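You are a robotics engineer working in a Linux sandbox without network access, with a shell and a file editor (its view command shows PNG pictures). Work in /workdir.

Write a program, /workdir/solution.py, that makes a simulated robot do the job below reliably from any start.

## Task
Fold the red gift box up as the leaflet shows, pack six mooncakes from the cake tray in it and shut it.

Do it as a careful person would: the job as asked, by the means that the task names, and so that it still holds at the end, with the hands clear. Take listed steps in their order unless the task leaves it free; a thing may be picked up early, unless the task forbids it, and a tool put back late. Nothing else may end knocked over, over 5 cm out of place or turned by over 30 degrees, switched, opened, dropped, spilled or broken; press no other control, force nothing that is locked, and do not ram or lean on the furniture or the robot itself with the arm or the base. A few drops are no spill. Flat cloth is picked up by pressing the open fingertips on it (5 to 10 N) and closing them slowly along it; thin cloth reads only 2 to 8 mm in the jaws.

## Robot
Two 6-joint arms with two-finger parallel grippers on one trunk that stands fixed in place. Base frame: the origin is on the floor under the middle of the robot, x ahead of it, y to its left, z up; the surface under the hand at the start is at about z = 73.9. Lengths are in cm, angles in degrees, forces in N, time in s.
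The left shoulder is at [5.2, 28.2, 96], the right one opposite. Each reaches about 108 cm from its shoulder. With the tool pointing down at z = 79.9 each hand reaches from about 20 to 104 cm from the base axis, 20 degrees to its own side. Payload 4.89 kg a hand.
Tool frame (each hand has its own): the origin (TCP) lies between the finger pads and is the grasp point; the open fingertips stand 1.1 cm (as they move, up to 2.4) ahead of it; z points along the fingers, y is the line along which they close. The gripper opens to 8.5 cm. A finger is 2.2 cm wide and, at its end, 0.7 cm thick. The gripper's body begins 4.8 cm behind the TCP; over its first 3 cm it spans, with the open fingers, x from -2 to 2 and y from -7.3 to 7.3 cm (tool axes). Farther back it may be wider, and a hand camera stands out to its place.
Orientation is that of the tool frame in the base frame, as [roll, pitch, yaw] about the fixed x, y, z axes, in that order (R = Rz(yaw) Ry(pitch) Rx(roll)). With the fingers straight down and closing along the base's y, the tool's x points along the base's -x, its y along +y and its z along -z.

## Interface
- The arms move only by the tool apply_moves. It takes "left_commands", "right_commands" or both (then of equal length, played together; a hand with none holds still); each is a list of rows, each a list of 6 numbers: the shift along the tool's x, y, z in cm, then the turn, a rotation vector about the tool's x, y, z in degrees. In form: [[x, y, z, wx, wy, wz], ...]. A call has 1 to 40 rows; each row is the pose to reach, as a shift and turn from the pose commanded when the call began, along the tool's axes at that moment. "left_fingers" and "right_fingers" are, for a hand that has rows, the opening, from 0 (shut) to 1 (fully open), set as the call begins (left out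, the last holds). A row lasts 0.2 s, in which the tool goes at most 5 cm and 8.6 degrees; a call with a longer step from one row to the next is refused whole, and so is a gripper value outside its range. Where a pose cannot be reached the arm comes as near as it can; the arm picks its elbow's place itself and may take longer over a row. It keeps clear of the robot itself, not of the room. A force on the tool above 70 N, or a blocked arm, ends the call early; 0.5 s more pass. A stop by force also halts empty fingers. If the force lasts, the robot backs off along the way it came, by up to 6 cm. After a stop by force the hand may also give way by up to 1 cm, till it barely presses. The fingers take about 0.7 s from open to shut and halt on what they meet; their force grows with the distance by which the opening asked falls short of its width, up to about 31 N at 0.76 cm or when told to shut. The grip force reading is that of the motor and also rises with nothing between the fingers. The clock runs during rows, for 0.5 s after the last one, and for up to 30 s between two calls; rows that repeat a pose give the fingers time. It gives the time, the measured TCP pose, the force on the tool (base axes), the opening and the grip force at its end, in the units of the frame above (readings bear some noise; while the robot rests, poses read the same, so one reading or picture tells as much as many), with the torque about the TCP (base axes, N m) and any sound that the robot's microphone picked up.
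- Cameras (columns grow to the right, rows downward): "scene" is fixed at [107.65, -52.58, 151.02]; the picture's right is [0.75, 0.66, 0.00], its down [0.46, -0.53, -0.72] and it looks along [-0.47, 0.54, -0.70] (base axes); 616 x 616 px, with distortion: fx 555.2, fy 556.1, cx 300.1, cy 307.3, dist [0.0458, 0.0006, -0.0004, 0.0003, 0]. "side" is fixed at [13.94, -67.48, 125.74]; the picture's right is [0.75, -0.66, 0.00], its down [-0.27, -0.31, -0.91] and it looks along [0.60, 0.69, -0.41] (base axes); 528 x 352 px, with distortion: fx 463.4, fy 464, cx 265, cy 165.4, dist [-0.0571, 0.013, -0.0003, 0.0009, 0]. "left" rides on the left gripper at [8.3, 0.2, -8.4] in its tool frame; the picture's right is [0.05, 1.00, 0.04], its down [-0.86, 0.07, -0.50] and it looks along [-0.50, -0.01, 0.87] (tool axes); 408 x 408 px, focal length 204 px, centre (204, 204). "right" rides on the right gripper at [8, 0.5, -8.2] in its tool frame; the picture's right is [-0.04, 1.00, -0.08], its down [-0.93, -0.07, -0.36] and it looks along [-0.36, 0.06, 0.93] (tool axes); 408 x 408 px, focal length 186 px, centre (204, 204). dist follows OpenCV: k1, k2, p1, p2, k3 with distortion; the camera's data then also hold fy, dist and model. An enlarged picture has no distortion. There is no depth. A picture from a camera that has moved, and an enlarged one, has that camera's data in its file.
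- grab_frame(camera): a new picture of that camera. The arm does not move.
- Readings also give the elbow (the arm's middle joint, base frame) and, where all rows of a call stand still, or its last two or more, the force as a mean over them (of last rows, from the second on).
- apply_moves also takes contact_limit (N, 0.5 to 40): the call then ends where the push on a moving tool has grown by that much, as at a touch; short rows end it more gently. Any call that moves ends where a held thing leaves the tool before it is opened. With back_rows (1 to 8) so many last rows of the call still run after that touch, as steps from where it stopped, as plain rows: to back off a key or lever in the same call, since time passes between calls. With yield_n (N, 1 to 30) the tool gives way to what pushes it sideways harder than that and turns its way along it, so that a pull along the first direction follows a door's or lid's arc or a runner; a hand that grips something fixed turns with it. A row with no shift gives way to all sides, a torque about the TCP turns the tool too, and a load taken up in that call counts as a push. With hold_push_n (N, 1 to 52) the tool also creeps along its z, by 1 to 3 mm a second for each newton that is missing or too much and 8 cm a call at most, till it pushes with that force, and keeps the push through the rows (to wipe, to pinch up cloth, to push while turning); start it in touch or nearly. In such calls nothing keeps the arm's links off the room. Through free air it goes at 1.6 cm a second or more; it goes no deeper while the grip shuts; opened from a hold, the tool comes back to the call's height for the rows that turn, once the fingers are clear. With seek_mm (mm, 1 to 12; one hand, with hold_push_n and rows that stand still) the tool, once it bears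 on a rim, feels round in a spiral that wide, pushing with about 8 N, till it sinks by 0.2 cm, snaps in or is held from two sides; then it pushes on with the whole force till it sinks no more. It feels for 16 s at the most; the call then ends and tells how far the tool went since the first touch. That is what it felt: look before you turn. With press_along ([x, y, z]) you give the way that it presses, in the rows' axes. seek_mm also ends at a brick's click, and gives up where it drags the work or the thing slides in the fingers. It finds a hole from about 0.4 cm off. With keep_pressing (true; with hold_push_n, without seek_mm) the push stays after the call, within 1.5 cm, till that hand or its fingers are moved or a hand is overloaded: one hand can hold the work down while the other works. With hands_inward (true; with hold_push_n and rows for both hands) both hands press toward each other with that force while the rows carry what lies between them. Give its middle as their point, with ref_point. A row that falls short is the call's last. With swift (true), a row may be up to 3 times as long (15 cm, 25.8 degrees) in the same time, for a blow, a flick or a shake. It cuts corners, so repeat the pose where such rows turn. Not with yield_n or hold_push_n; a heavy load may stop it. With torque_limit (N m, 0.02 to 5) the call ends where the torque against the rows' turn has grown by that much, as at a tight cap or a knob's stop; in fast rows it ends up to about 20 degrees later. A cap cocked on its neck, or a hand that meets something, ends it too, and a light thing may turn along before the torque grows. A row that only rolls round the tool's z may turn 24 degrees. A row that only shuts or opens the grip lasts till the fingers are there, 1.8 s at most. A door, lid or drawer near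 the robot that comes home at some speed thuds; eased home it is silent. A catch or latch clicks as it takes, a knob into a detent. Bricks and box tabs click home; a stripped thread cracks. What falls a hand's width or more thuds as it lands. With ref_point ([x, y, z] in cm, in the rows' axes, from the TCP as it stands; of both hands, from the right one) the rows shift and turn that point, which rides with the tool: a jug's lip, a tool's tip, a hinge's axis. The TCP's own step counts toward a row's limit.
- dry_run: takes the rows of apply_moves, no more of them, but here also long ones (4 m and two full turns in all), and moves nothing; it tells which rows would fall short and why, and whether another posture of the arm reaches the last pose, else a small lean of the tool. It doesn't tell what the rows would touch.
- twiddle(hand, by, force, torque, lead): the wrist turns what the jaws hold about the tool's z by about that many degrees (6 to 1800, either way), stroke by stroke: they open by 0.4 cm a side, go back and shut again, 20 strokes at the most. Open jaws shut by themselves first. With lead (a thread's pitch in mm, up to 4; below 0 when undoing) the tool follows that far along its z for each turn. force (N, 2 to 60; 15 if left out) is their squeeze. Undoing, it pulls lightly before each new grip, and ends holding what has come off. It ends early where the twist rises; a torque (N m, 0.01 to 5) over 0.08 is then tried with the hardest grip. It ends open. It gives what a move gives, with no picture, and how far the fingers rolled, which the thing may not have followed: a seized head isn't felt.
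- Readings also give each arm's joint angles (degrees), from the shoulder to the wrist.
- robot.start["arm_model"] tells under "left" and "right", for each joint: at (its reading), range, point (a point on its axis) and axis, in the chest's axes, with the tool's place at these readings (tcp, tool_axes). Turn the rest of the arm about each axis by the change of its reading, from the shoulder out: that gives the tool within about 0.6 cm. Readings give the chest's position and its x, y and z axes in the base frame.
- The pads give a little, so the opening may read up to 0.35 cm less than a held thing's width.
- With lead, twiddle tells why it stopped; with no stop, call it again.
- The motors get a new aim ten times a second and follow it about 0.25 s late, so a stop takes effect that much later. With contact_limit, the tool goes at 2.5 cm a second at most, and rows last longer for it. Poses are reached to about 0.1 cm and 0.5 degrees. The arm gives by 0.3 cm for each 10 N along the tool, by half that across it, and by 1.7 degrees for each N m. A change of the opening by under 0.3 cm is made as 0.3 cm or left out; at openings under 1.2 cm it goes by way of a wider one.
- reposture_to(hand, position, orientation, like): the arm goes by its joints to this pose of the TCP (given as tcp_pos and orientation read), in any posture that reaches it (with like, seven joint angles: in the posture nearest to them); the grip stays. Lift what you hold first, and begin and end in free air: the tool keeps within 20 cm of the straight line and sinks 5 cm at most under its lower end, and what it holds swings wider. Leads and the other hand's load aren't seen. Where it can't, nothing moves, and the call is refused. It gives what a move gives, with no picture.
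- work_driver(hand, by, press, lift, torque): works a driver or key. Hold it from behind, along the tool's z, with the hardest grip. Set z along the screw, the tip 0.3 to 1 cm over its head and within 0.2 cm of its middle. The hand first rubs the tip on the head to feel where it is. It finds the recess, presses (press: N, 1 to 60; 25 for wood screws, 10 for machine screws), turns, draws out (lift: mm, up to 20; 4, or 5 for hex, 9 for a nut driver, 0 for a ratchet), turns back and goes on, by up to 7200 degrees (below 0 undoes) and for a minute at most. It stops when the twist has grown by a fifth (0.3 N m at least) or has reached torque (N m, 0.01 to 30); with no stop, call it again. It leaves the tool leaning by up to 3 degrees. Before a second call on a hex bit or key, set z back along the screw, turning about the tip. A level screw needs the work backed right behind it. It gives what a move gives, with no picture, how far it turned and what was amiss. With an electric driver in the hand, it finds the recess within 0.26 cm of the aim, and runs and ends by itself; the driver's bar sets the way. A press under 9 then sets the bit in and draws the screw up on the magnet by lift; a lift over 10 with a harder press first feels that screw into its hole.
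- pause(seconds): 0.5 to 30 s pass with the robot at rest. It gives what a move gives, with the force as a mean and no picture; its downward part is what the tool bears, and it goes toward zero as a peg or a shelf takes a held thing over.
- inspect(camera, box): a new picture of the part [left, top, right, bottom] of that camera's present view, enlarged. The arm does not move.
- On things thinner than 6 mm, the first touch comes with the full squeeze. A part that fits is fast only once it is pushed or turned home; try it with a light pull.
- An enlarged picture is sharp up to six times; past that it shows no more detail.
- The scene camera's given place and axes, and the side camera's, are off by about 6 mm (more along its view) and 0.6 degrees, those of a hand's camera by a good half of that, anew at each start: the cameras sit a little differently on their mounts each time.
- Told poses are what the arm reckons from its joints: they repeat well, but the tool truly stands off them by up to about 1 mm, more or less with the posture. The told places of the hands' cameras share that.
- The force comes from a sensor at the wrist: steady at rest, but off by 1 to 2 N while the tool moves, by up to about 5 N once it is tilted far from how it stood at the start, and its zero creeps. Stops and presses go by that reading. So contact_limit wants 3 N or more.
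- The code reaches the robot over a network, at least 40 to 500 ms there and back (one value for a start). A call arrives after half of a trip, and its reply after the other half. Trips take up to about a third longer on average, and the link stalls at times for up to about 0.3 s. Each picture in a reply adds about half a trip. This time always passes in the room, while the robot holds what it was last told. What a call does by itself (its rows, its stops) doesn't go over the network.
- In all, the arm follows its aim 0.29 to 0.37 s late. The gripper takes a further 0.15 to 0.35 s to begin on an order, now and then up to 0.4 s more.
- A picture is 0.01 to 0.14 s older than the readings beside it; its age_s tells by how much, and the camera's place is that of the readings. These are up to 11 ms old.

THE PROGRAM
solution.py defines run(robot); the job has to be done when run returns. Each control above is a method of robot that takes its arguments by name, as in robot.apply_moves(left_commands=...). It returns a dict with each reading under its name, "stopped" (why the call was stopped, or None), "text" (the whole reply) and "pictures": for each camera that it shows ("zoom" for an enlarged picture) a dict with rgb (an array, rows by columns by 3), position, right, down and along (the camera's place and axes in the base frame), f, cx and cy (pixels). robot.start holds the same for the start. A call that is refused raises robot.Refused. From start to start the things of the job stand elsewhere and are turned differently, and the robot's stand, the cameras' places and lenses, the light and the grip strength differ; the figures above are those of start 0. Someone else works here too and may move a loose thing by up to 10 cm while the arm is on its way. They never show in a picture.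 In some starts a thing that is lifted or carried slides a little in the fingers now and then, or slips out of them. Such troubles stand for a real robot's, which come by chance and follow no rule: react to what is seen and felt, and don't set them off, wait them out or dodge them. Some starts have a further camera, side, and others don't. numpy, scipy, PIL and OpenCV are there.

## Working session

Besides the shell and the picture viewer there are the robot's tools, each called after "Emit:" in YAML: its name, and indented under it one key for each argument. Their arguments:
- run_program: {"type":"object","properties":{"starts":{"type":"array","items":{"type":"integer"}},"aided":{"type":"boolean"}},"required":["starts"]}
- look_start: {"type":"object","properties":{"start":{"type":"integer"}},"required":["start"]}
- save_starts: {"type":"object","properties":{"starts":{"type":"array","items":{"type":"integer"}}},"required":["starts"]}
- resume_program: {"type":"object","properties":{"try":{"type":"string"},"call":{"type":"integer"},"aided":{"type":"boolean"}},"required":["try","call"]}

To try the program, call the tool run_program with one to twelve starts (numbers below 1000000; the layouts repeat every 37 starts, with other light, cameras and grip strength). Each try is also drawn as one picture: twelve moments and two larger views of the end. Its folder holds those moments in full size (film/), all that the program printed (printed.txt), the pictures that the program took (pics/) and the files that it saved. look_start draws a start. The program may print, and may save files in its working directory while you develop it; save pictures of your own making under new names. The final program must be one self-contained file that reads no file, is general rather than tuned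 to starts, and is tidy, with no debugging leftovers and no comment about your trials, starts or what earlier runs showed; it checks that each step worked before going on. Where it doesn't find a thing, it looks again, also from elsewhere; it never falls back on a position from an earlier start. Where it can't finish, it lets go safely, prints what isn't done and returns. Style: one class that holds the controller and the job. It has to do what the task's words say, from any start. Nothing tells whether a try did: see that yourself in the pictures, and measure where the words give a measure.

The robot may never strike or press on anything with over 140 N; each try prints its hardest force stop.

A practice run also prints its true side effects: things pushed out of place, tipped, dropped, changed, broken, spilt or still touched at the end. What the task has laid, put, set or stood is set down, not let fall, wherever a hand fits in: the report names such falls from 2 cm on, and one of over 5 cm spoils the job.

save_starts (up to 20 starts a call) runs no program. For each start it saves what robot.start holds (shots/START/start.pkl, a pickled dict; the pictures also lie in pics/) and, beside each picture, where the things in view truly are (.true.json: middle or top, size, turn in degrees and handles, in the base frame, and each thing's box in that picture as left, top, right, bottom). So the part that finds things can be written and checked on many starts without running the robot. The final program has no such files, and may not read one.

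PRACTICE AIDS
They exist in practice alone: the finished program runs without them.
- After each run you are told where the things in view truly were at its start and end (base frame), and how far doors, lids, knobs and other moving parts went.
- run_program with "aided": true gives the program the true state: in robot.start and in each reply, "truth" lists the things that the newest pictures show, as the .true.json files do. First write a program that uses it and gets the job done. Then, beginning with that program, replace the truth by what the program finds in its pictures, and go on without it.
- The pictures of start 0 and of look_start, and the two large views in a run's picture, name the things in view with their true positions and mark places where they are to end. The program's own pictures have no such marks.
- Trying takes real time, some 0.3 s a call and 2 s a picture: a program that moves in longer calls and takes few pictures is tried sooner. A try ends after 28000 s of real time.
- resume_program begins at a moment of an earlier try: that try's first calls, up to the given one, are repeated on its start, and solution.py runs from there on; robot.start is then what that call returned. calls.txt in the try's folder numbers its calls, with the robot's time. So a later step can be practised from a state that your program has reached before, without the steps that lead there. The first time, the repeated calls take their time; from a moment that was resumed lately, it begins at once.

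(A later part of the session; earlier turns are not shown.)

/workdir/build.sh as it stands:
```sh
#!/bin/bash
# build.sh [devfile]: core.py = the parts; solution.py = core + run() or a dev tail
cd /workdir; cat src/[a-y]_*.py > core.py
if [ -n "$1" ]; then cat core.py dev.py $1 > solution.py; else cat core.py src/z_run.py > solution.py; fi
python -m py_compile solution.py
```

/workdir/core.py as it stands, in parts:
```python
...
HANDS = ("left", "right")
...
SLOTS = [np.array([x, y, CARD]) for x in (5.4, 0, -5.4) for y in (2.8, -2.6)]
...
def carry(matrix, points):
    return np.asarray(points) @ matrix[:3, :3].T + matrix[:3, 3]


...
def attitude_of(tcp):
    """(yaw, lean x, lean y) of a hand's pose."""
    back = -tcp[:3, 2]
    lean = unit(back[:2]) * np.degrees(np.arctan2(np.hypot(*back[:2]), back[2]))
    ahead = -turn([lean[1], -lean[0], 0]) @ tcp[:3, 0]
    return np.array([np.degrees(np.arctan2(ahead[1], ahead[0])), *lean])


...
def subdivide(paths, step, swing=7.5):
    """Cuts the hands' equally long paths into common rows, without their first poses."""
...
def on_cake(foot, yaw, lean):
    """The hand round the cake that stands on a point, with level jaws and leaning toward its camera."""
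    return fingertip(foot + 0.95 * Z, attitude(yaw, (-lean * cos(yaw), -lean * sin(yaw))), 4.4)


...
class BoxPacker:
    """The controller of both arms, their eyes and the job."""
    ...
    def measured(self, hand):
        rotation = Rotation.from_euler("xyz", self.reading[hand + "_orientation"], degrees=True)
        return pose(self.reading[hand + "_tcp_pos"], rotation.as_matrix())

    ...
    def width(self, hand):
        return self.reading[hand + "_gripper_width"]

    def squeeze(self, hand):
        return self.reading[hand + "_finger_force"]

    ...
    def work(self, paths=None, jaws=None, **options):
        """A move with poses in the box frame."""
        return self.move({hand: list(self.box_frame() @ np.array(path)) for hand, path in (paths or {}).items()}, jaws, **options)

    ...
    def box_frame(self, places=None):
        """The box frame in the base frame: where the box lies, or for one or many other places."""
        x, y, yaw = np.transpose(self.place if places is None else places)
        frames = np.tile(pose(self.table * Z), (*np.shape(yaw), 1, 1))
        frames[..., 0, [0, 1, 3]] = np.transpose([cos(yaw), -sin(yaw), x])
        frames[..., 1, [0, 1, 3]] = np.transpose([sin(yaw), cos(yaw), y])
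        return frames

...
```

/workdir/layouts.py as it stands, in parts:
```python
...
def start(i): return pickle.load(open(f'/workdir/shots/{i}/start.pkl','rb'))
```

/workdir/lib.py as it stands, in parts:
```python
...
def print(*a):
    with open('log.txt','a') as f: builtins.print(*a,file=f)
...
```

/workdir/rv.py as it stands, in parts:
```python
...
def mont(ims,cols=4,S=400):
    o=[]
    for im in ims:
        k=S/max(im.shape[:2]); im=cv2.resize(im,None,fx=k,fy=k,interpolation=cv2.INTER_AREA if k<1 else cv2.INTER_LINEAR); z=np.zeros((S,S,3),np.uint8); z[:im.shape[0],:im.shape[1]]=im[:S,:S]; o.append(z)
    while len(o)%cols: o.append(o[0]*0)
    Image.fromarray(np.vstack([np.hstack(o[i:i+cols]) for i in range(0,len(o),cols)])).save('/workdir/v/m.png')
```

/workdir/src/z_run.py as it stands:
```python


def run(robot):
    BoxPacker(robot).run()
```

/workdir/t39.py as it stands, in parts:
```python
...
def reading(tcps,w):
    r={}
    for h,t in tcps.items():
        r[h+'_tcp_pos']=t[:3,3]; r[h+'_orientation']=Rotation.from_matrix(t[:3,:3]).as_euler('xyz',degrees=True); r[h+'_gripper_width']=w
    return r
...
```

View /workdir/v/m.png

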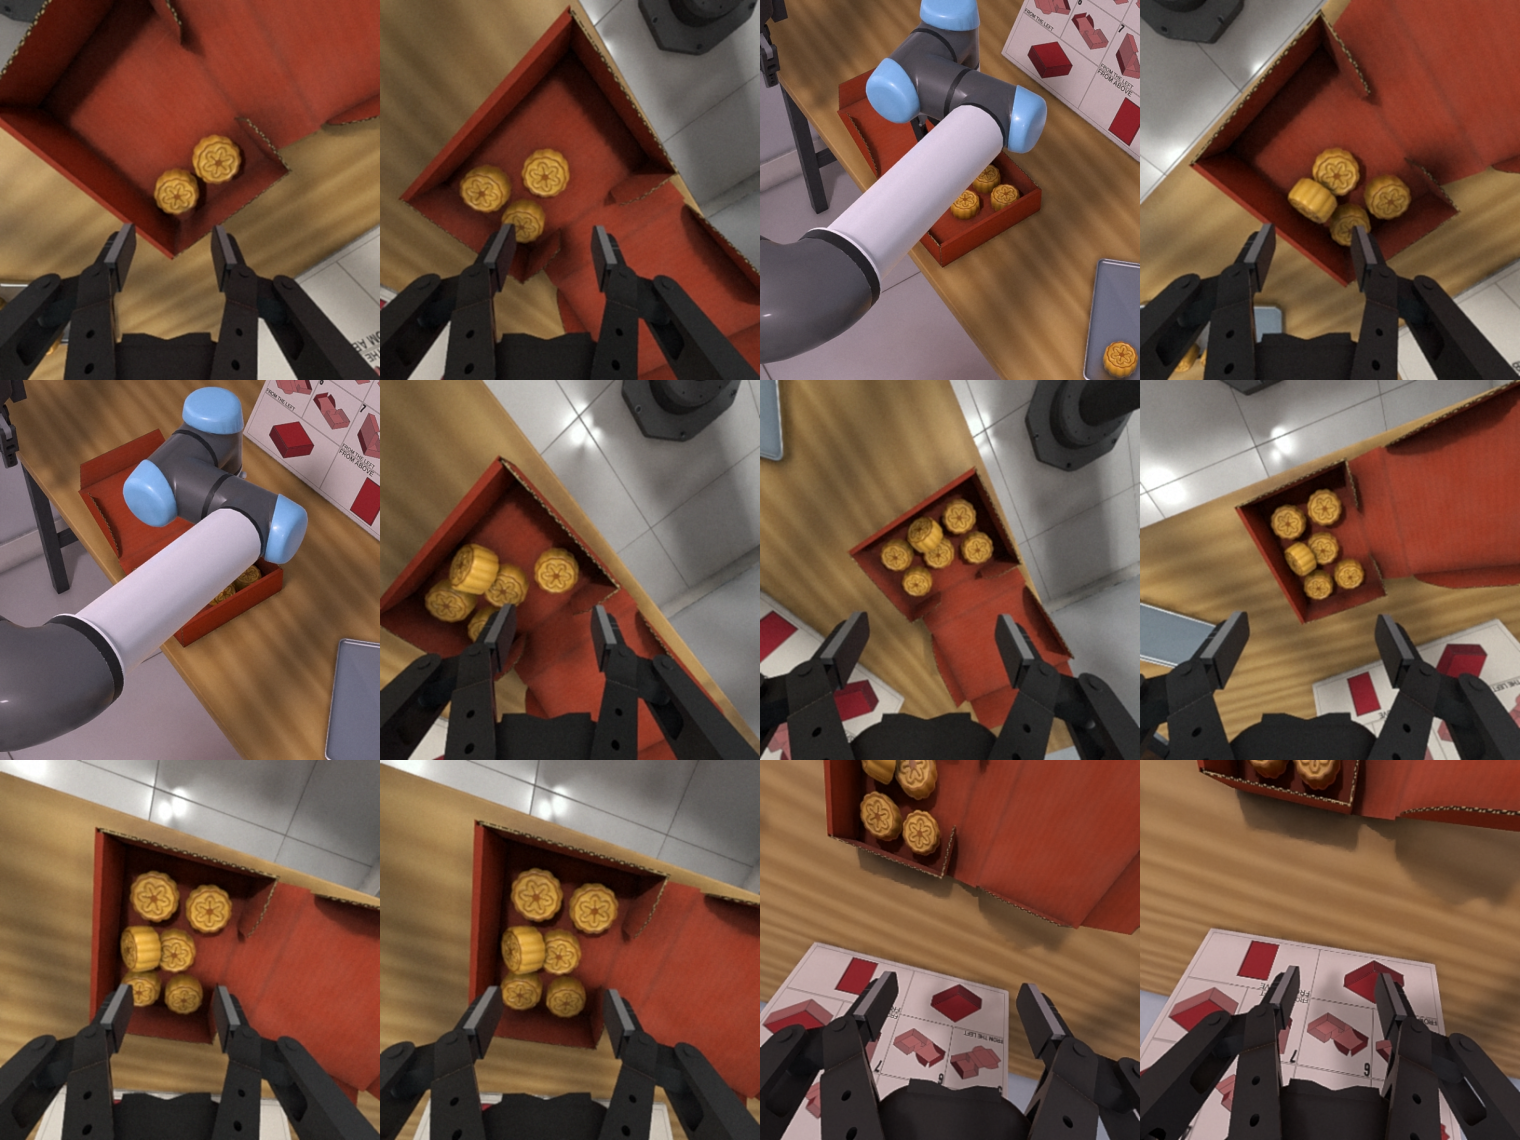

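```bash
cd /workdir && sed -n '368,382p;412,423p' runs/060_start1068/calls.txt | tr '\n' ';'; echo; cat grips.py; grep -h -A3 "   grip " runs/0{37,38,51,56,57,59}*/log.txt | grep -v "look\|==\|^--\|lid\|spot\|count" | awk '/grip/{if(l)print l; l=$3" "$4; next}{l=l" | "substr($0,1,70)}END{print l}' | sort -k2,2n | awk '{printf "%s ; ", $0} /\|/{print ""}' | cut -c1-900
```

```text
368 627.1 s apply_moves;369 628.8 s apply_moves;370 630.0 s apply_moves;371 631.4 s apply_moves;372 633.3 s apply_moves;373 635.1 s apply_moves;374 640.1 s apply_moves;375 641.3 s apply_moves;376 649.3 s apply_moves;377 651.1 s apply_moves;378 652.3 s apply_moves;379 652.5 s grab_frame;380 652.6 s grab_frame;381 652.8 s inspect;382 656.9 s apply_moves;412 707.5 s apply_moves;413 709.0 s apply_moves;414 710.8 s apply_moves;415 712.5 s apply_moves;416 717.1 s apply_moves;417 718.7 s apply_moves;418 719.9 s apply_moves;419 721.5 s apply_moves;420 722.7 s apply_moves;421 722.8 s grab_frame;422 722.9 s grab_frame;423 723.1 s inspect;
import re,glob,sys
for d in sorted(glob.glob('runs/'+sys.argv[1]+'*')):
    M=open(d+'/moves.txt').read().split('\n'); seq=[];cur=[];lay=[]
    for l in M+[' m 9999 x  w0/0 w0/0']:
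        m=re.match(r' m (\d+) (\w+) .* w([\d.]+)/([\d.-]+) .*w([\d.]+)/([\d.-]+)$',l)
        if not m: continue
        s=((m[3],m[4]),(m[5],m[6]))
        if m[2]=='grip_cake': cur.append(s)
        elif m[2]=='lay_cake': lay.append(s)
        elif cur:
            h=int(float(cur[-1][1][1])>float(cur[-1][0][1])); c=cur[::2]
            seq.append(' '.join(x[h][1] for x in c[-4:])+' > '+' '.join(x[h][1] for x in lay[:2])); cur=[];lay=[]
    if seq: print(d[14:],' | '.join(seq))
2.4 lean ; 2.4 lean ; 2.4 lean ; 2.4 lean ; 2.4 lean ; 2.4 lean |    STOP 336 stopped in row 3 (right hand): the force on the tool chang ; 
2.5 lean ; 2.5 lean ; 2.5 lean |    STOP 257 stopped in row 5 (right hand): the force on the tool chang ; 
2.5 lean |    STOP 333 stopped in row 5 (right hand): the force on the tool chang ; 
2.6 lean ; 2.6 lean ; 2.6 lean ; 2.6 lean ; 2.6 lean ; 2.6 lean ; 2.6 lean ; 2.6 lean ; 2.6 lean ; 2.6 lean ; 2.7 lean ; 2.7 lean ; 2.7 lean ; 2.7 lean |    STOP 266 stopped in row 5 (right hand): the force on the tool chang ; 
2.7 lean |    STOP 277 stopped in row 5 (right hand): the force on the tool chang ; 
2.7 lean |    STOP 331 stopped in row 5 (right hand): the force on the tool chang ; 
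2.8 lean ; 2.8 lean ; 2.8 lean ; 2.8 lean |    STOP 269 stopped in row 5 (right hand): the force on the tool chang ; 
2.9 lean ; 2.9 lean ; 2.9 lean ; 2.9 lean ; 2.9 lean ; 2.9 lean |    STOP 302 stopped in row 5 (right hand): the force on the tool chang ; 
2.9 lean |    STOP 323 stopped in row 5 (right hand): the force on the tool chang ; 
3.0 lean ; 3.0 lean ; 3.0 lean ; 3.0 lean ; 3.0 lean ; 3.0 lean |    STOP 291 stopped in row 5 (right hand): the force on the tool chang ; 
3.0 lean |    STOP 305 stopped in row 5 (right hand): the force on the tool chang ; 
3.1 lean ; 3.1 lean ; 3.1 lean |    STOP 309 stopped in row 5 (right hand): the force on the tool chang ; 
3.1 lean |    STOP 332 stopped in row 5 (right hand): the force on the tool chang ; 
3.2 lean ; 3.2 lean ; 3.2 lean ; 3.2 lean ; 3.2 lean ; 3.2 lean |    STOP 273 stopped in row 5 (right hand): the force on the tool chang ; 
3.2 lean |    STOP 327 stopped in row 5 (right hand): the force on the tool chang ; 
3.2 lean |    STOP 331 stopped in row 4 (right hand): the force on the tool chang ; 
3.3 lean ; 3.3 lean |    STOP 254 stopped in row 5 (right hand): the force on the tool chang ; 
3.3 lean |    STOP 308 stopped in row 5 (right hand): the force on the tool chang ; 
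3.3 lean |    STOP 320 stopped in row 5 (right hand): the force on the tool chang ; 
3.4 lean ; 3.4 lean |    STOP 292 stopped in row 5 (right hand): the force on the tool chang ; 
3.4 lean |    STOP 307 stopped in row 5 (right hand): the force on the tool chang ; 
3.5 lean ; 3.5 lean |    STOP 288 stopped in row 5 (right hand): the force on the tool chang ; 
3.5 lean |    STOP 308 stopped in row 5 (right hand): the force on the tool chang ; 
3.5 lean |    STOP 312 stopped in row 5 (right hand): the force on the tool chang ; 
3.6 lean ; 3.6 lean ; 3.6 lean ; 3.6 lean |    LOOK FAILED 318 [ 71.8   13.57 -11.76] err [-0.    0.07  0.24] 7/42 |    LOOK FAILED 318 [ 71.8   13.57 -11.76] err [-0.    0.07  0.24] 7/42 ; 
3.6 lean |    STOP 273 stopped in row 5 (right hand): the force on the tool chang ; 
3.7 lean ; 3.7 lean ; 3.7 lean |    STOP 268 stopped in row 5 (right hand): the force on the tool chang ; 
3.7 lean |    STOP 342 stopped in row 4 (right hand): the force on the tool chang ; 
3.8 lean ; 3.8 lean |    STOP 268 stopped in row 5 (right hand): the force on the tool chang ; 
3.8 lean |    STOP 271 stopped in row 5 (right hand): the force on the tool chang ; 
3.8 lean |    STOP 282 stopped in row 5 (right hand): the force on the tool chang ; 
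3.8 lean |    STOP 301 stopped in row 5 (right hand): the force on the tool chang ; 
3.8 lean |    STOP 307 stopped in row 5 (right hand): the force on the tool chang ; 
3.9 lean ; 3.9 lean ; 3.9 lean ; 3.9 lean ; 3.9 lean ; 3.9 lean ; 3.9 lean |    STOP 290 stopped in row 5 (right hand): the force on the tool chang ; 
4.0 lean ; 4.0 lean ; 4.0 lean ; 4.0 lean ; 4.0 lean ; 4.1 lean |    STOP 278 stopped in row 5 (right hand): the force on the tool chang ; 
4.2 lean ; 4.2 lean ; 4.3 lean ; 4.3 lean |    STOP 268 stopped in row 5 (right hand): the force on the tool chang ; 
4.4 lean ; 4.4 lean |    STOP 331 stopped in row 5 (right hand): the force on the tool chang ; 
4.5 lean ; 4.9 lean ; 5.4 lean ; 5.4 lean ; 5.5 lean ; 5.6 lean |    STOP 292 stopped in row 5 (right hand): the force on the tool chang ; 
5.8 lean |    STOP 277 stopped in row 5 (right hand): the force on the tool chang ; 
4.25 1.5 ; 4.25 1.5 |    STOP 335 stopped in row 10 (left hand): the force on the tool chang ; 
4.36 1.5 ; 4.39 1.5 ; 4.45 1.5 ; 4.52 1.5 ; 4.6 1.5 ; 4.72 1.5 ; 4.8 1.5 ; 4.16 1.6 ; 4.19 1.6 ; 4.23 1.6 ; 4.28 1.6 |    SLIP ; 
4.29 1.6 ; 4.35 1.6 ; 4.39 1.6 ; 4.47 1.6 |    STOP 472 stopped in row 10 (left hand): the force on the tool chang |    SLIP ; 
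4.59 1.6 ; 4.64 1.6 ; 4.84 1.6 ; 4.19 1.7 ; 4.25 1.7 ; 4.28 1.7 |    LOOK FAILED 437 [73.07 17.35  8.38] err [ 0.17 -0.25  0.38] 105/192 |    LOOK FAILED 437 [73.07 17.35  8.38] err [ 0.17 -0.25  0.38] 105/192 ; 
4.32 1.7 ; 4.49 1.7 ; 4.52 1.7 ; 4.53 1.7 ; 4.68 1.7 ; 4.72 1.7 ; 4.76 1.7 ; 4.29 1.8 ; 4.52 1.8 ; 4.6 1.8 ; 4.64 1.8 ; 4.65 1.8 ; 4.8 1.8 ; 4.84 1.8 ; 4.21 1.9 ; 4.29 1.9 ; 4.4 1.9 ; 4.64 1.9 ; 4.77 1.9 ; 4.12 2.0 |    STOP 304 stopped in row 10 (right hand): the force on the tool chan ; 
4.28 2.0 |    STOP 307 stopped in row 10 (left hand): the force on the tool chang ; 
4.29 2.0 ; 4.32 2.0 ; 4.36 2.0 |    LOOK FAILED 289 [72.97 17.5   8.46] err [ 0.07 -0.1   0.46] 106/177 |    LOOK FAILED 289 [72.97 17.5   8.46] err [ 0.07 -0.1   0.46] 106/177 ; 
4.4 2.0 |    STOP 323 stopped in row 10 (right hand): the force on the tool chan ; 
4.41 2.0 |    STOP 440 stopped in row 6 (left hand): the force on the tool change ; 
4.44 2.0 ; 4.44 2.0 |    STOP 535 stopped in row 10 (right hand): the force on the tool chan ; 
4.49 2.0 ; 4.49 2.0 ; 4.59 2.0 ; 4.62 2.0 ; 4.65 2.0 ; 4.21 2.1 ; 4.4 2.1 |    STOP 349 stopped in row 10 (right hand): the force on the tool chan ; 
4.29 2.2 ; 4.53 2.3 ; 4.6 2.3 ; 4.6 2.3 ; 4.62 2.3 |    SLIP ; 
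4.52 2.4 ; 4.59 2.4 ; 4.6 2.4 ; 4.45 2.7 ; 3.99 2.8 ; 
```

```bash
cd /workdir && python grips.py 051; python grips.py 05[679]; python grips.py 038 | cut -c1-260; grep -c "SLIP$" runs/0{37,38,51}*/log.txt | grep -v ":0"; for f in $(grep -l "SLIP$" runs/051*/log.txt); do echo $f; grep -B4 -A5 "SLIP$" $f | cut -c1-150; done
```

```text
39 0.0 1.1 0.3 2.0 > 1.7 1.1 | 1.3 0.5 1.3 2.0 > 1.6 2.3 | 1.3 0.6 1.4 2.1 > 2.7 2.5 | 0.0 0.5 0.1 1.5 > 1.4 1.0 | 0.1 0.6 0.6 1.9 > 1.1 1.6 | 0.0 0.6 0.2 1.7 > 0.8 1.2
42 1.1 0.0 0.0 0.0 >  | 0.1 0.0 0.0 0.1 >  | 0.0 0.0 0.0 0.8 >  | 0.1 1.2 1.3 2.0 > 1.8 1.6 | 0.1 0.4 0.2 1.9 > 1.4 1.7 | 0.1 1.2 0.8 1.8 > 2.0 1.6 | 0.7 1.4 1.1 2.3 > 1.8 2.4 | 0.3 0.1 0.1 1.6 > 1.7 1.2 | 0.3 1.4 0.5 2.4 > 2.1 1.8
45 0.8 0.5 1.1 1.8 > 2.2 1.7 | 0.5 1.4 1.4 1.7 > 2.1 1.7 | 0.7 0.7 0.8 1.7 > 1.8 1.6 | 0.8 1.0 1.1 1.8 > 1.5 1.3 | 0.1 1.1 0.6 1.5 > 1.2 1.0 | 0.7 0.4 1.2 1.7 > 1.4 1.6
58 0.3 0.7 0.3 1.6 > 0.7 1.4 | 0.4 0.9 1.1 2.0 > 1.8 1.3 | 0.3 1.0 1.4 1.9 > 2.3 2.3 | 0.6 1.0 1.0 1.8 > 2.0 2.2 | 1.0 0.7 1.0 1.5 > 1.6 1.7 | 1.0 0.1 1.3 1.8 > 1.6 1.0
59 1.2 0.7 1.0 2.4 > 1.9 2.1 | 0.1 0.5 1.1 2.3 > 1.1 1.7 | 1.0 1.2 1.4 2.7 > 2.0 1.8 | 0.4 1.2 0.5 1.5 > 1.5 1.0 | 0.0 0.7 0.3 1.5 > 1.5 1.7 | 0.0 1.0 0.9 1.8 > 2.0 1.7
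61 0.6 1.0 1.2 1.9 > 2.1 1.4 | 0.7 0.0 1.2 2.8 > 2.3 2.6 | 0.1 0.3 0.9 1.8 > 1.8 0.9 | 0.0 1.0 0.8 1.6 > 1.4 1.5 | 0.1 1.1 0.4 2.0 > 1.8 1.6 | 0.1 0.5 0.5 2.2 > 1.8 1.6
63 0.6 0.0 1.3 2.0 > 1.9 1.8 | 0.9 0.1 1.3 2.0 > 1.8 1.4 | 0.1 1.0 0.7 1.5 > 1.3 1.0 | 0.2 0.1 0.1 1.5 > 1.5 0.6 | 1.0 0.5 1.4 1.6 > 1.9 1.8 | 0.6 0.1 1.2 2.0 > 2.3 1.7
64 0.0 0.9 0.2 1.6 > 1.8 1.0 | 0.9 0.6 1.0 2.0 > 1.7 1.8 | 0.8 0.6 1.1 1.5 > 2.1 1.6 | 0.0 1.1 0.6 1.6 > 0.1 0.1 | 0.0 0.7 0.3 1.7 > 1.5 0.9 | 0.0 0.4 0.3 1.5 > 1.1 1.3 | 0.9 0.3 1.2 1.7 > 2.3 2.3
66 0.0 0.8 0.8 1.6 > 2.0 1.9 | 1.0 1.1 0.8 2.0 > 1.9 2.3 | 0.0 1.1 1.1 1.7 > 1.8 1.9 | 0.0 1.0 1.0 2.3 > 1.5 1.6 | 0.4 1.1 1.4 2.0 > 1.8 1.5 | 0.8 0.7 1.1 1.6 > 1.0 0.1
68 0.1 0.4 0.8 1.7 > 1.5 1.6 | 0.0 0.9 0.9 2.0 > 1.4 2.4 | 0.5 0.7 0.1 1.6 > 0.9 1.3 | 0.0 1.4 1.3 2.1 > 2.3 1.9 | 0.0 1.4 1.2 1.9 > 1.8 1.8 | 0.5 0.0 0.0 1.6 > 1.4 1.7
1068 0.1 0.6 0.7 1.6 > 0.8 1.1 | 0.1 0.2 0.8 1.7 > 1.4 1.6 | 0.1 1.4 1.4 2.4 > 2.1 2.0 | 0.6 0.8 0.9 2.0 > 1.4 1.7 | 0.6 1.3 0.4 2.3 > 0.0 0.0 | 1.0 1.3 1.2 2.0 > 2.2 1.7 | 0.1 0.0 0.9 1.7 > 1.4 1.7
runs/051_start64/log.txt:1
runs/051_start66/log.txt:1
runs/051_start64/log.txt
   cakes [[-0.0, 0.02]] [4.12 2.15] [4.4, 4.4, 2.5]
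   spot 344 1
   cakes [[0.01, -0.05]] [4.12 2.15] [4.4, 4.4, 2.5]
   grip left 4.28 1.6 lean 0
   SLIP
   look 371 [73.59 18.5  20.27] err [-0.01 -0.2   0.27] 140/159 0/0 206/274 bw=29 f=50
   spot 371 5
   count: empty 3 astray [array([73.09, 16.5 ,  0.15])]
== choose call 371 t 622.9
   lid [('l', [-90.0, -0.0, 35.0]), ('r', [90.0, -0.0, -35.0])] [0.32]
runs/051_start66/log.txt
   spot 449 1
   cakes [[0.12, -0.03]] [4.42 2.35] [4.6, 4.6, 2.6]
   grip left 4.47 1.6 lean 12
   STOP 472 stopped in row 10 (left hand): the force on the tool changed by as much as was asked; the commanded pose now lies on the row's lin
   SLIP
   look 482 [66.78 30.52 28.97] err [ 0.08 -0.08 -0.03] 142/150 0/0 239/260 bw=28 f=65
   spot 482 6
   count: empty 0 astray []
== choose call 482 t 902.8
   lid [('l', [-90.0, -0.0, 35.0]), ('r', [90.0, -0.0, -35.0])] [1.04]
```

```bash
cd /workdir && cat > solution.py <<'E'
def run(robot):
    s = robot.start
    print(s.get('stopped'))
    print({k: v for k, v in s.items() if k.startswith('right') and 'joint' not in k and 'elbow' not in k})
    print([l for l in s['text'].split('\n') if 'heard' in l])
    r = robot.grab_frame(camera='right')
    tr = r['truth']; tr = tr['things'] if isinstance(tr, dict) else tr
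    print([(t['centre'], t.get('yaw')) for t in tr if t['name'] in ('mooncake', 'red gift box')])
    for _ in range(4):
        r = robot.pause(seconds=0.5); print(r['right_gripper_width'], r['right_finger_force'], r['right_wrist_force'])
E
```

```text
(no output)
```

Emit:
resume_program:
  try: "060_start1068"
  call: 374
  aided: true

```text
start 1068: the program ran to its end; ended at 645 s after 5 calls; force stops 0; side effects: mc cake was dropped, not set down; mooncake was let fall 5 cm into its place; picture: runs/061_start1068/film.png
truly, at the start (base frame, cm): red gift box middle [84.7, 20.2, 74.5], turned 35.0 degrees; mooncake middle [87.9, -17.0, 76.1], turned -22.0 degrees; red gift box inside top [84.6, 20.3, 74.6], turned 35.0 degrees; mooncake middle [84.6, -31.5, 76.1], turned -179.0 degrees; mooncake middle [92.3, -21.7, 76.1], turned 20.0 degrees; mooncake middle [79.0, -27.5, 76.1], turned 8.0 degrees; mooncake middle [88.4, -26.8, 76.1], turned -15.0 degrees; mooncake middle [82.8, -23.1, 76.1], turned 78.0 degrees; red gift box left back ear middle [69.1, 21.1, 74.5], turned to 0.0 degrees (shut 90.0, open 0.0); red gift box left side middle [74.7, 13.2, 74.5], turned to -0.0 degrees (shut 90.0, open 0.0); red gift box left lid wing middle [64.2, 29.7, 74.5], turned to 0.0 degrees (shut 90.0, open 0.0); red gift box left front ear middle [80.4, 5.1, 74.5], turned to -0.0 degrees (shut 90.0, open 0.0); red gift box back wall middle [79.0, 28.2, 74.5], turned to -0.0 degrees (shut 90.0, open 0.0); red gift box lid middle [73.6, 35.9, 74.5], turned to -0.0 degrees (shut 90.0, open 0.0); cake tray middle [85.3, -24.0, 75.0], turned 138.0 degrees; red gift box front wall middle [90.3, 12.1, 74.5], turned to -0.0 degrees (shut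 90.0, open 0.0)
truly, at the end (base frame, cm): red gift box middle [75.0, 8.3, 74.5], turned 5.0 degrees; mooncake middle [80.6, 11.3, 75.9], turned -18.0 degrees; red gift box inside top [75.0, 8.4, 74.6], turned 5.0 degrees; mooncake middle [81.0, 5.9, 75.9], turned 38.0 degrees; mooncake middle [74.8, 8.4, 75.9], turned 31.0 degrees; mooncake middle [79.0, -27.5, 76.1], turned 8.0 degrees; mooncake middle [88.4, -26.8, 76.1], turned -15.0 degrees; mooncake middle [84.6, -31.5, 76.1], turned -179.0 degrees; red gift box wall top middle [75.5, 1.3, 79.7], turned to 90.5 degrees (shut 90.0, open 0.0); red gift box right back ear middle [81.3, 15.6, 77.1], turned to 92.8 degrees (shut 90.0, open 0.0); red gift box left back ear middle [67.6, 14.6, 77.1], turned to 92.5 degrees (shut 90.0, open 0.0); red gift box back wall middle [74.2, 17.8, 75.8], turned to 28.7 degrees (shut 90.0, open 0.0); red gift box inner wall middle [75.5, 1.6, 77.2], turned to 88.7 degrees (shut 90.0, open 0.0); red gift box right side middle [84.6, 9.1, 77.1], turned to 89.4 degrees (shut 90.0, open 0.0); red gift box front wall middle [75.5, 1.1, 77.1], turned to 89.5 degrees (shut 90.0, open 0.0); red gift box left side middle [65.4, 7.5, 77.1], turned to 89.4 degrees (shut 90.0, open 0.0)
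truly, parts that move: red gift box left back ear turns from 90 (shut) to 0 (open) degrees: 0 at the start, -39.2 to 172 on the way, 92.5 at the end; red gift box left side turns from 90 (shut) to 0 (open) degrees: -0 at the start, -0 to 154.6 on the way, 89.4 at the end; red gift box left lid wing turns from 90 (shut) to 0 (open) degrees: 0 at the start, 0 to 172 on the way, 90.5 at the end; red gift box left front ear turns from 90 (shut) to 0 (open) degrees: -0 at the start, -39.3 to 171.7 on the way, 89.6 at the end; red gift box back wall turns from 90 (shut) to 0 (open) degrees: -0 at the start, -0.3 to 29.7 on the way, 28.7 at the end; red gift box lid turns from 90 (shut) to 0 (open) degrees: -0 at the start, -0.5 to 8.9 on the way, -0.5 at the end; red gift box front wall turns from 90 (shut) to 0 (open) degrees: -0 at the start, -0 to 90.5 on the way, 89.5 at the end; red gift box right side turns from 90 (shut) to 0 (open) degrees: 0 at the start, 0 to 154 on the way, 89.4 at the end
stopped in row 21 (right hand): the held thing left the tool; the commanded pose is now the measured one
{'right_tcp_pos': [75.07, 10.86, 84.46], 'right_orientation': [179.8, -0.3, -129.8], 'right_wrist_force': [-0.2, 0.0, 0.8], 'right_ft_torque': [0.02, -0.04, 0.01], 'right_gripper_width': 4.52, 'right_finger_force': 0.0}
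[]
[([75.0, 8.3, 74.5], 5.0), ([80.6, 11.3, 75.9], -18.0), ([81.0, 5.9, 75.9], 38.0), ([74.8, 8.4, 75.9], 31.0), ([79.0, -27.5, 76.1], 8.0), ([88.4, -26.8, 76.1], -15.0), ([84.6, -31.5, 76.1], -179.0)]
4.52 0.1 [0.1, -0.4, 0.5]
4.52 0.1 [0.0, -0.6, 0.4]
4.52 0.1 [0.0, -0.3, 0.7]
4.52 0.1 [-0.1, -0.2, 0.2]
```

```bash
cd /workdir && cat > x2.py <<'E'


def run(robot):
    s = BoxPacker.__new__(BoxPacker); s.robot = robot; s.reading = robot.start; s.clicks = 0
    s.aim = {h: s.measured(h) for h in HANDS}; s.jaws = {}; s.table = 74.49; s.place = np.array([75.1, 8.15, 5.3])
    print(s.width('right'), s.squeeze('right'), attitude_of(s.aim['right']))
    def tell(tag):
        f = [s.squeeze('right')]
        r = robot.grab_frame(camera='right'); f.append(r.get('right_finger_force'))
        tr = r['truth']; tr = tr['things'] if isinstance(tr, dict) else tr
        I = np.linalg.inv(s.measured('right'))
        c = min((t for t in tr if t['name'] == 'mooncake'), key=lambda t: np.linalg.norm(carry(I, t['centre'])))
        print(tag, s.width('right'), f, carry(I, c['centre']).round(2), round(c['yaw'] - attitude_of(s.measured('right'))[0]), c['size'], s.reading['stopped'])
    tell('start')
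    slot = SLOTS[2]; start = np.linalg.inv(s.box_frame()) @ s.aim['right']; gate = np.array([0, -12, 0.])
    path = [on_cake(p, 45, 0) for p in (gate + 3.6 * Z, gate + 6.5 * Z, slot + 6.5 * Z)]
    first = start.copy(); start[2, 3] = path[0][2, 3]
    rows = subdivide({'right': [first, start, start, *path]}, 2.5)['right']; print(len(rows))
    for k in range(0, len(rows), 2):
        s.work({'right': rows[k:k + 2]}); tell(f'{k + 2} {rows[k:k + 2][-1][:3, 3].round(1)}')
E
./build.sh && cat core.py x2.py > solution.py
```

```text
(no output)
```

Emit:
resume_program:
  try: "060_start1068"
  call: 373
  aided: true

```text
start 1068: the program ran to its end; ended at 652 s after 24 calls; force stops 0; side effects: mooncake was let fall 4 cm into its place; picture: runs/062_start1068/film.png
truly, at the start (base frame, cm): red gift box middle [84.7, 20.2, 74.5], turned 35.0 degrees; mooncake middle [87.9, -17.0, 76.1], turned -22.0 degrees; red gift box inside top [84.6, 20.3, 74.6], turned 35.0 degrees; mooncake middle [84.6, -31.5, 76.1], turned -179.0 degrees; mooncake middle [92.3, -21.7, 76.1], turned 20.0 degrees; mooncake middle [79.0, -27.5, 76.1], turned 8.0 degrees; mooncake middle [88.4, -26.8, 76.1], turned -15.0 degrees; mooncake middle [82.8, -23.1, 76.1], turned 78.0 degrees; red gift box left back ear middle [69.1, 21.1, 74.5], turned to 0.0 degrees (shut 90.0, open 0.0); red gift box left side middle [74.7, 13.2, 74.5], turned to -0.0 degrees (shut 90.0, open 0.0); red gift box left lid wing middle [64.2, 29.7, 74.5], turned to 0.0 degrees (shut 90.0, open 0.0); red gift box left front ear middle [80.4, 5.1, 74.5], turned to -0.0 degrees (shut 90.0, open 0.0); red gift box back wall middle [79.0, 28.2, 74.5], turned to -0.0 degrees (shut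 90.0, open 0.0); red gift box lid middle [73.6, 35.9, 74.5], turned to -0.0 degrees (shut 90.0, open 0.0); cake tray middle [85.3, -24.0, 75.0], turned 138.0 degrees; red gift box front wall middle [90.3, 12.1, 74.5], turned to -0.0 degrees (shut 90.0, open 0.0)
truly, at the end (base frame, cm): red gift box middle [75.1, 8.4, 74.5], turned 4.0 degrees; mooncake middle [80.6, 11.4, 75.9], turned -18.0 degrees; red gift box inside top [75.1, 8.5, 74.6], turned 4.0 degrees; mooncake middle [80.9, 5.9, 75.9], turned 37.0 degrees; mooncake middle [70.2, -1.9, 75.7], turned 69.0 degrees; mooncake middle [79.0, -27.5, 76.1], turned 8.0 degrees; mooncake middle [88.4, -26.8, 76.1], turned -15.0 degrees; mooncake middle [84.6, -31.5, 76.1], turned -179.0 degrees; red gift box wall top middle [75.6, 1.4, 79.7], turned to 90.5 degrees (shut 90.0, open 0.0); red gift box left back ear middle [67.8, 14.8, 77.1], turned to 92.5 degrees (shut 90.0, open 0.0); red gift box right back ear middle [81.5, 15.7, 77.1], turned to 92.8 degrees (shut 90.0, open 0.0); red gift box back wall middle [74.5, 17.9, 75.8], turned to 28.7 degrees (shut 90.0, open 0.0); red gift box inner wall middle [75.6, 1.7, 77.2], turned to 88.7 degrees (shut 90.0, open 0.0); red gift box front wall middle [75.6, 1.2, 77.1], turned to 89.5 degrees (shut 90.0, open 0.0); red gift box left side middle [65.5, 7.7, 77.1], turned to 89.4 degrees (shut 90.0, open 0.0); red gift box right side middle [84.7, 9.0, 77.1], turned to 89.4 degrees (shut 90.0, open 0.0)
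truly, parts that move: red gift box left back ear turns from 90 (shut) to 0 (open) degrees: 0 at the start, -39.2 to 172 on the way, 92.5 at the end; red gift box left side turns from 90 (shut) to 0 (open) degrees: -0 at the start, -0 to 154.6 on the way, 89.4 at the end; red gift box left lid wing turns from 90 (shut) to 0 (open) degrees: 0 at the start, 0 to 172 on the way, 90.5 at the end; red gift box left front ear turns from 90 (shut) to 0 (open) degrees: -0 at the start, -39.3 to 171.7 on the way, 89.6 at the end; red gift box back wall turns from 90 (shut) to 0 (open) degrees: -0 at the start, -0.3 to 29.7 on the way, 28.7 at the end; red gift box lid turns from 90 (shut) to 0 (open) degrees: -0 at the start, -0.5 to 8.9 on the way, -0.5 at the end; red gift box front wall turns from 90 (shut) to 0 (open) degrees: -0 at the start, -0 to 90.5 on the way, 89.5 at the end; red gift box right side turns from 90 (shut) to 0 (open) degrees: 0 at the start, 0 to 154 on the way, 89.4 at the end
4.59 1.8 [45.2         0.21287118 -0.21139022]
start 4.59 [1.8, None] [ 0.15 -0.02  1.91] -25 [4.7, 4.7, 2.5] None
21
2 [ 14.7 -31.4   6.7] 4.59 [2.3, None] [ 0.05 -0.07  1.93] -25 [4.7, 4.7, 2.5] None
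4 [ 13.2 -29.5   6.7] 4.59 [2.2, None] [ 0.04 -0.01  1.9 ] -25 [4.7, 4.7, 2.5] None
6 [ 10.3 -25.6   6.7] 4.59 [1.9, None] [ 0.11 -0.06  1.9 ] -25 [4.7, 4.7, 2.5] None
8 [  7.3 -21.7   6.7] 4.59 [1.6, None] [ 0.11 -0.    1.92] -25 [4.7, 4.7, 2.5] None
10 [  4.4 -17.8   6.7] 4.59 [2.0, None] [ 0.03 -0.02  1.93] -25 [4.7, 4.7, 2.5] None
12 [  1.5 -13.9   6.7] 4.59 [2.0, None] [ 0.08 -0.08  1.85] -25 [4.7, 4.7, 2.5] None
14 [  0.  -12.    8.2] 4.52 [0.1, None] [2.42 5.82 6.93] 19 [4.7, 4.7, 2.5] None
16 [ 0.  -9.5  9.6] 4.52 [0.1, None] [4.13 4.14 8.41] 19 [4.7, 4.7, 2.5] None
18 [ 0.  -4.6  9.7] 4.52 [0.2, None] [-5.24 -2.64  8.3 ] -13 [4.7, 4.7, 2.5] None
20 [0.  0.3 9.7] 4.52 [0.0, None] [-5.81 -2.41  8.3 ] -68 [4.7, 4.7, 2.5] None
22 [0.  2.8 9.8] 4.52 [0.0, None] [-4.06 -4.1   8.39] -68 [4.7, 4.7, 2.5] None
```

```bash
cd /workdir && cp final_v4.py solution.py && cat > slips.py <<'E'
# counts the grips on cakes in a try from its calls: long runs of short apply_moves calls after a hand picture
import glob,sys,os
for d in sorted(glob.glob('/workdir/runs/'+sys.argv[1]+'*')):
    C=[l.split() for l in open(d+'/calls.txt')]
    fs=sorted(glob.glob(d+'/pics/*.png'),key=lambda f:int(os.path.basename(f).split('_')[0]))
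    fs=iter(os.path.basename(f).split('_')[1][0] for f in fs if not os.path.basename(f).startswith('000'))
    s=''.join('.' if c[3] in('apply_moves','pause') else next(fs) for c in C)
    import re
    grips=len(re.findall(r'\.([lr])\.\1\.{8,}',s)); counts=len(re.findall(r'\.([lr])\.+\1zlrz',s)); views=len(re.findall(r'\.([lr])\.+\1z',s))
    print(d[14:],'grips',grips,'counts',counts,'finds',views-counts,'<--' if (grips,counts)!=(6,1) else '',end=' | ')
E
python slips.py '0[56][02458]' | tr '|' '\n' | grep -c grips;  python slips.py '0[56][02458]' | tr '|' '\n' | grep -- '<--'; python - <<'E'
from rv import *
fs=sorted(glob.glob('/workdir/runs/062_start1068/pics/*right.png')); print([os.path.basename(f) for f in fs])
mont([np.array(Image.open(f).convert('RGB')) for f in fs[-12:]],4,380)
E
```

```text
72
 050_start21 grips 5 counts 2 finds 3 <-- 
 050_start24 grips 0 counts 0 finds 0 <-- 
 050_start29 grips 0 counts 0 finds 0 <-- 
 050_start31 grips 6 counts 2 finds 2 <-- 
 052_start1008 grips 7 counts 2 finds 3 <-- 
 052_start1011 grips 7 counts 2 finds 3 <-- 
 052_start1020 grips 8 counts 3 finds 4 <-- 
 052_start35 grips 0 counts 0 finds 0 <-- 
 054_start1012 grips 7 counts 2 finds 2 <-- 
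 055_start1027 grips 0 counts 0 finds 0 <-- 
 058_start1068 grips 0 counts 0 finds 0 <-- 
['421_right.png', '423_right.png', '425_right.png', '427_right.png', '429_right.png', '431_right.png', '433_right.png', '436_right.png', '438_right.png', '440_right.png', '442_right.png', '444_right.png']Traceback (most recent call last):
  File "/workdir/slips.py", line 7, in <genexpr>
    s=''.join('.' if c[3] in('apply_moves','pause') else next(fs) for c in C)
                                                         ~~~~^^^^
StopIteration

The above exception was the direct cause of the following exception:

Traceback (most recent call last):
  File "/workdir/slips.py", line 7, in <module>
    s=''.join('.' if c[3] in('apply_moves','pause') else next(fs) for c in C)
RuntimeError: generator raised StopIteration
Traceback (most recent call last):
  File "/workdir/slips.py", line 7, in <genexpr>
    s=''.join('.' if c[3] in('apply_moves','pause') else next(fs) for c in C)
                                                         ~~~~^^^^
StopIteration

The above exception was the direct cause of the following exception:

Traceback (most recent call last):
  File "/workdir/slips.py", line 7, in <module>
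    s=''.join('.' if c[3] in('apply_moves','pause') else next(fs) for c in C)
RuntimeError: generator raised StopIteration
```

View /workdir/v/m.png

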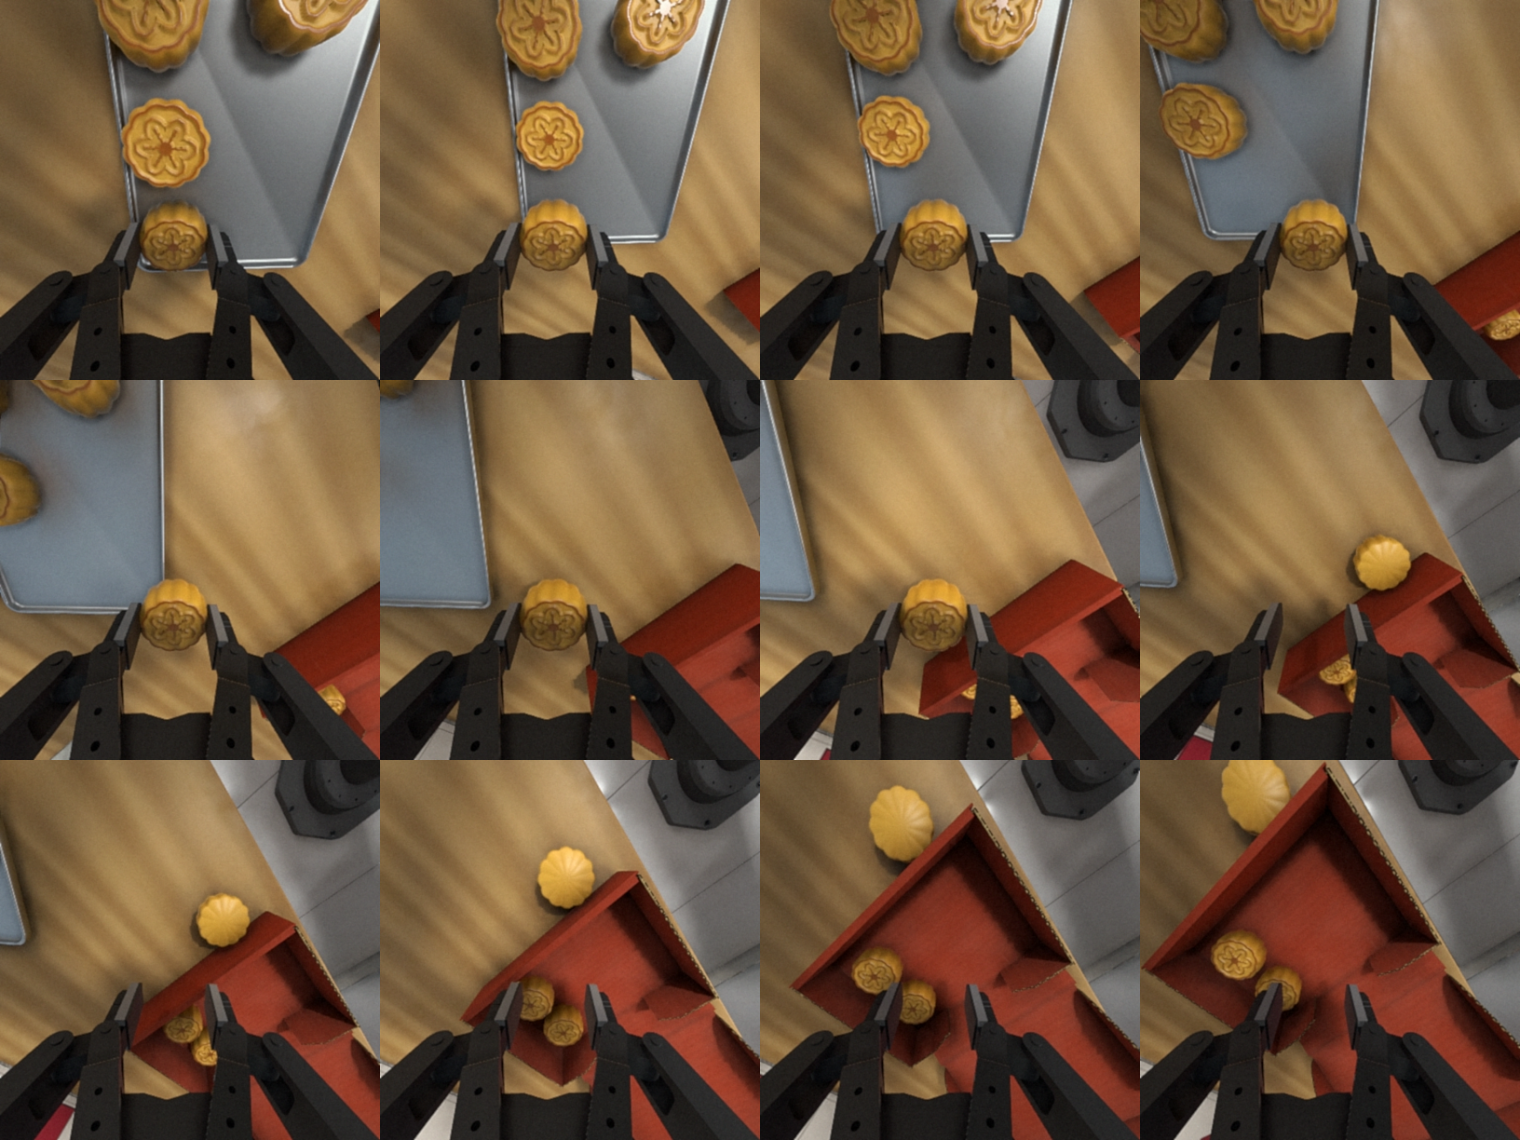

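```bash
cd /workdir && cat > t41.py <<'E'
from rv import *
ims=[]
for run in sys.argv[1:]:
    d='/workdir/runs/'+run; C=[l.split() for l in open(d+'/calls.txt')]
    fs=sorted(glob.glob(d+'/pics/*.png'),key=lambda f:int(os.path.basename(f).split('_')[0])); it=iter(f for f in fs if not os.path.basename(f).startswith('000'))
    F=[None if c[3] in('apply_moves','pause') else next(it,None) for c in C]
    s=''.join('.' if f is None else os.path.basename(f).split('_')[1][0] for f in F)
    ms=list(re.finditer(r'\.([lr])\.+\1zlrz',s))
    for m in ms:
        ks=[m.start()+1]
        if m is not ms[-1]: ks=[m.end()+re.search('[lr]',s[m.end():]).start()]
        for k in ks:
            im=np.array(Image.open(F[k]).convert('RGB'))[:300,54:354].copy(); cv2.putText(im,f'{run[9:]} {k+1}',(3,14),0,.5,(255,255,255),1); ims.append(im)
mont(ims,5,300)
E
python t41.py 052_start1008 052_start1011 052_start1020 054_start1012 050_start21 050_start31 051_start64
```

```text
(no output)
```

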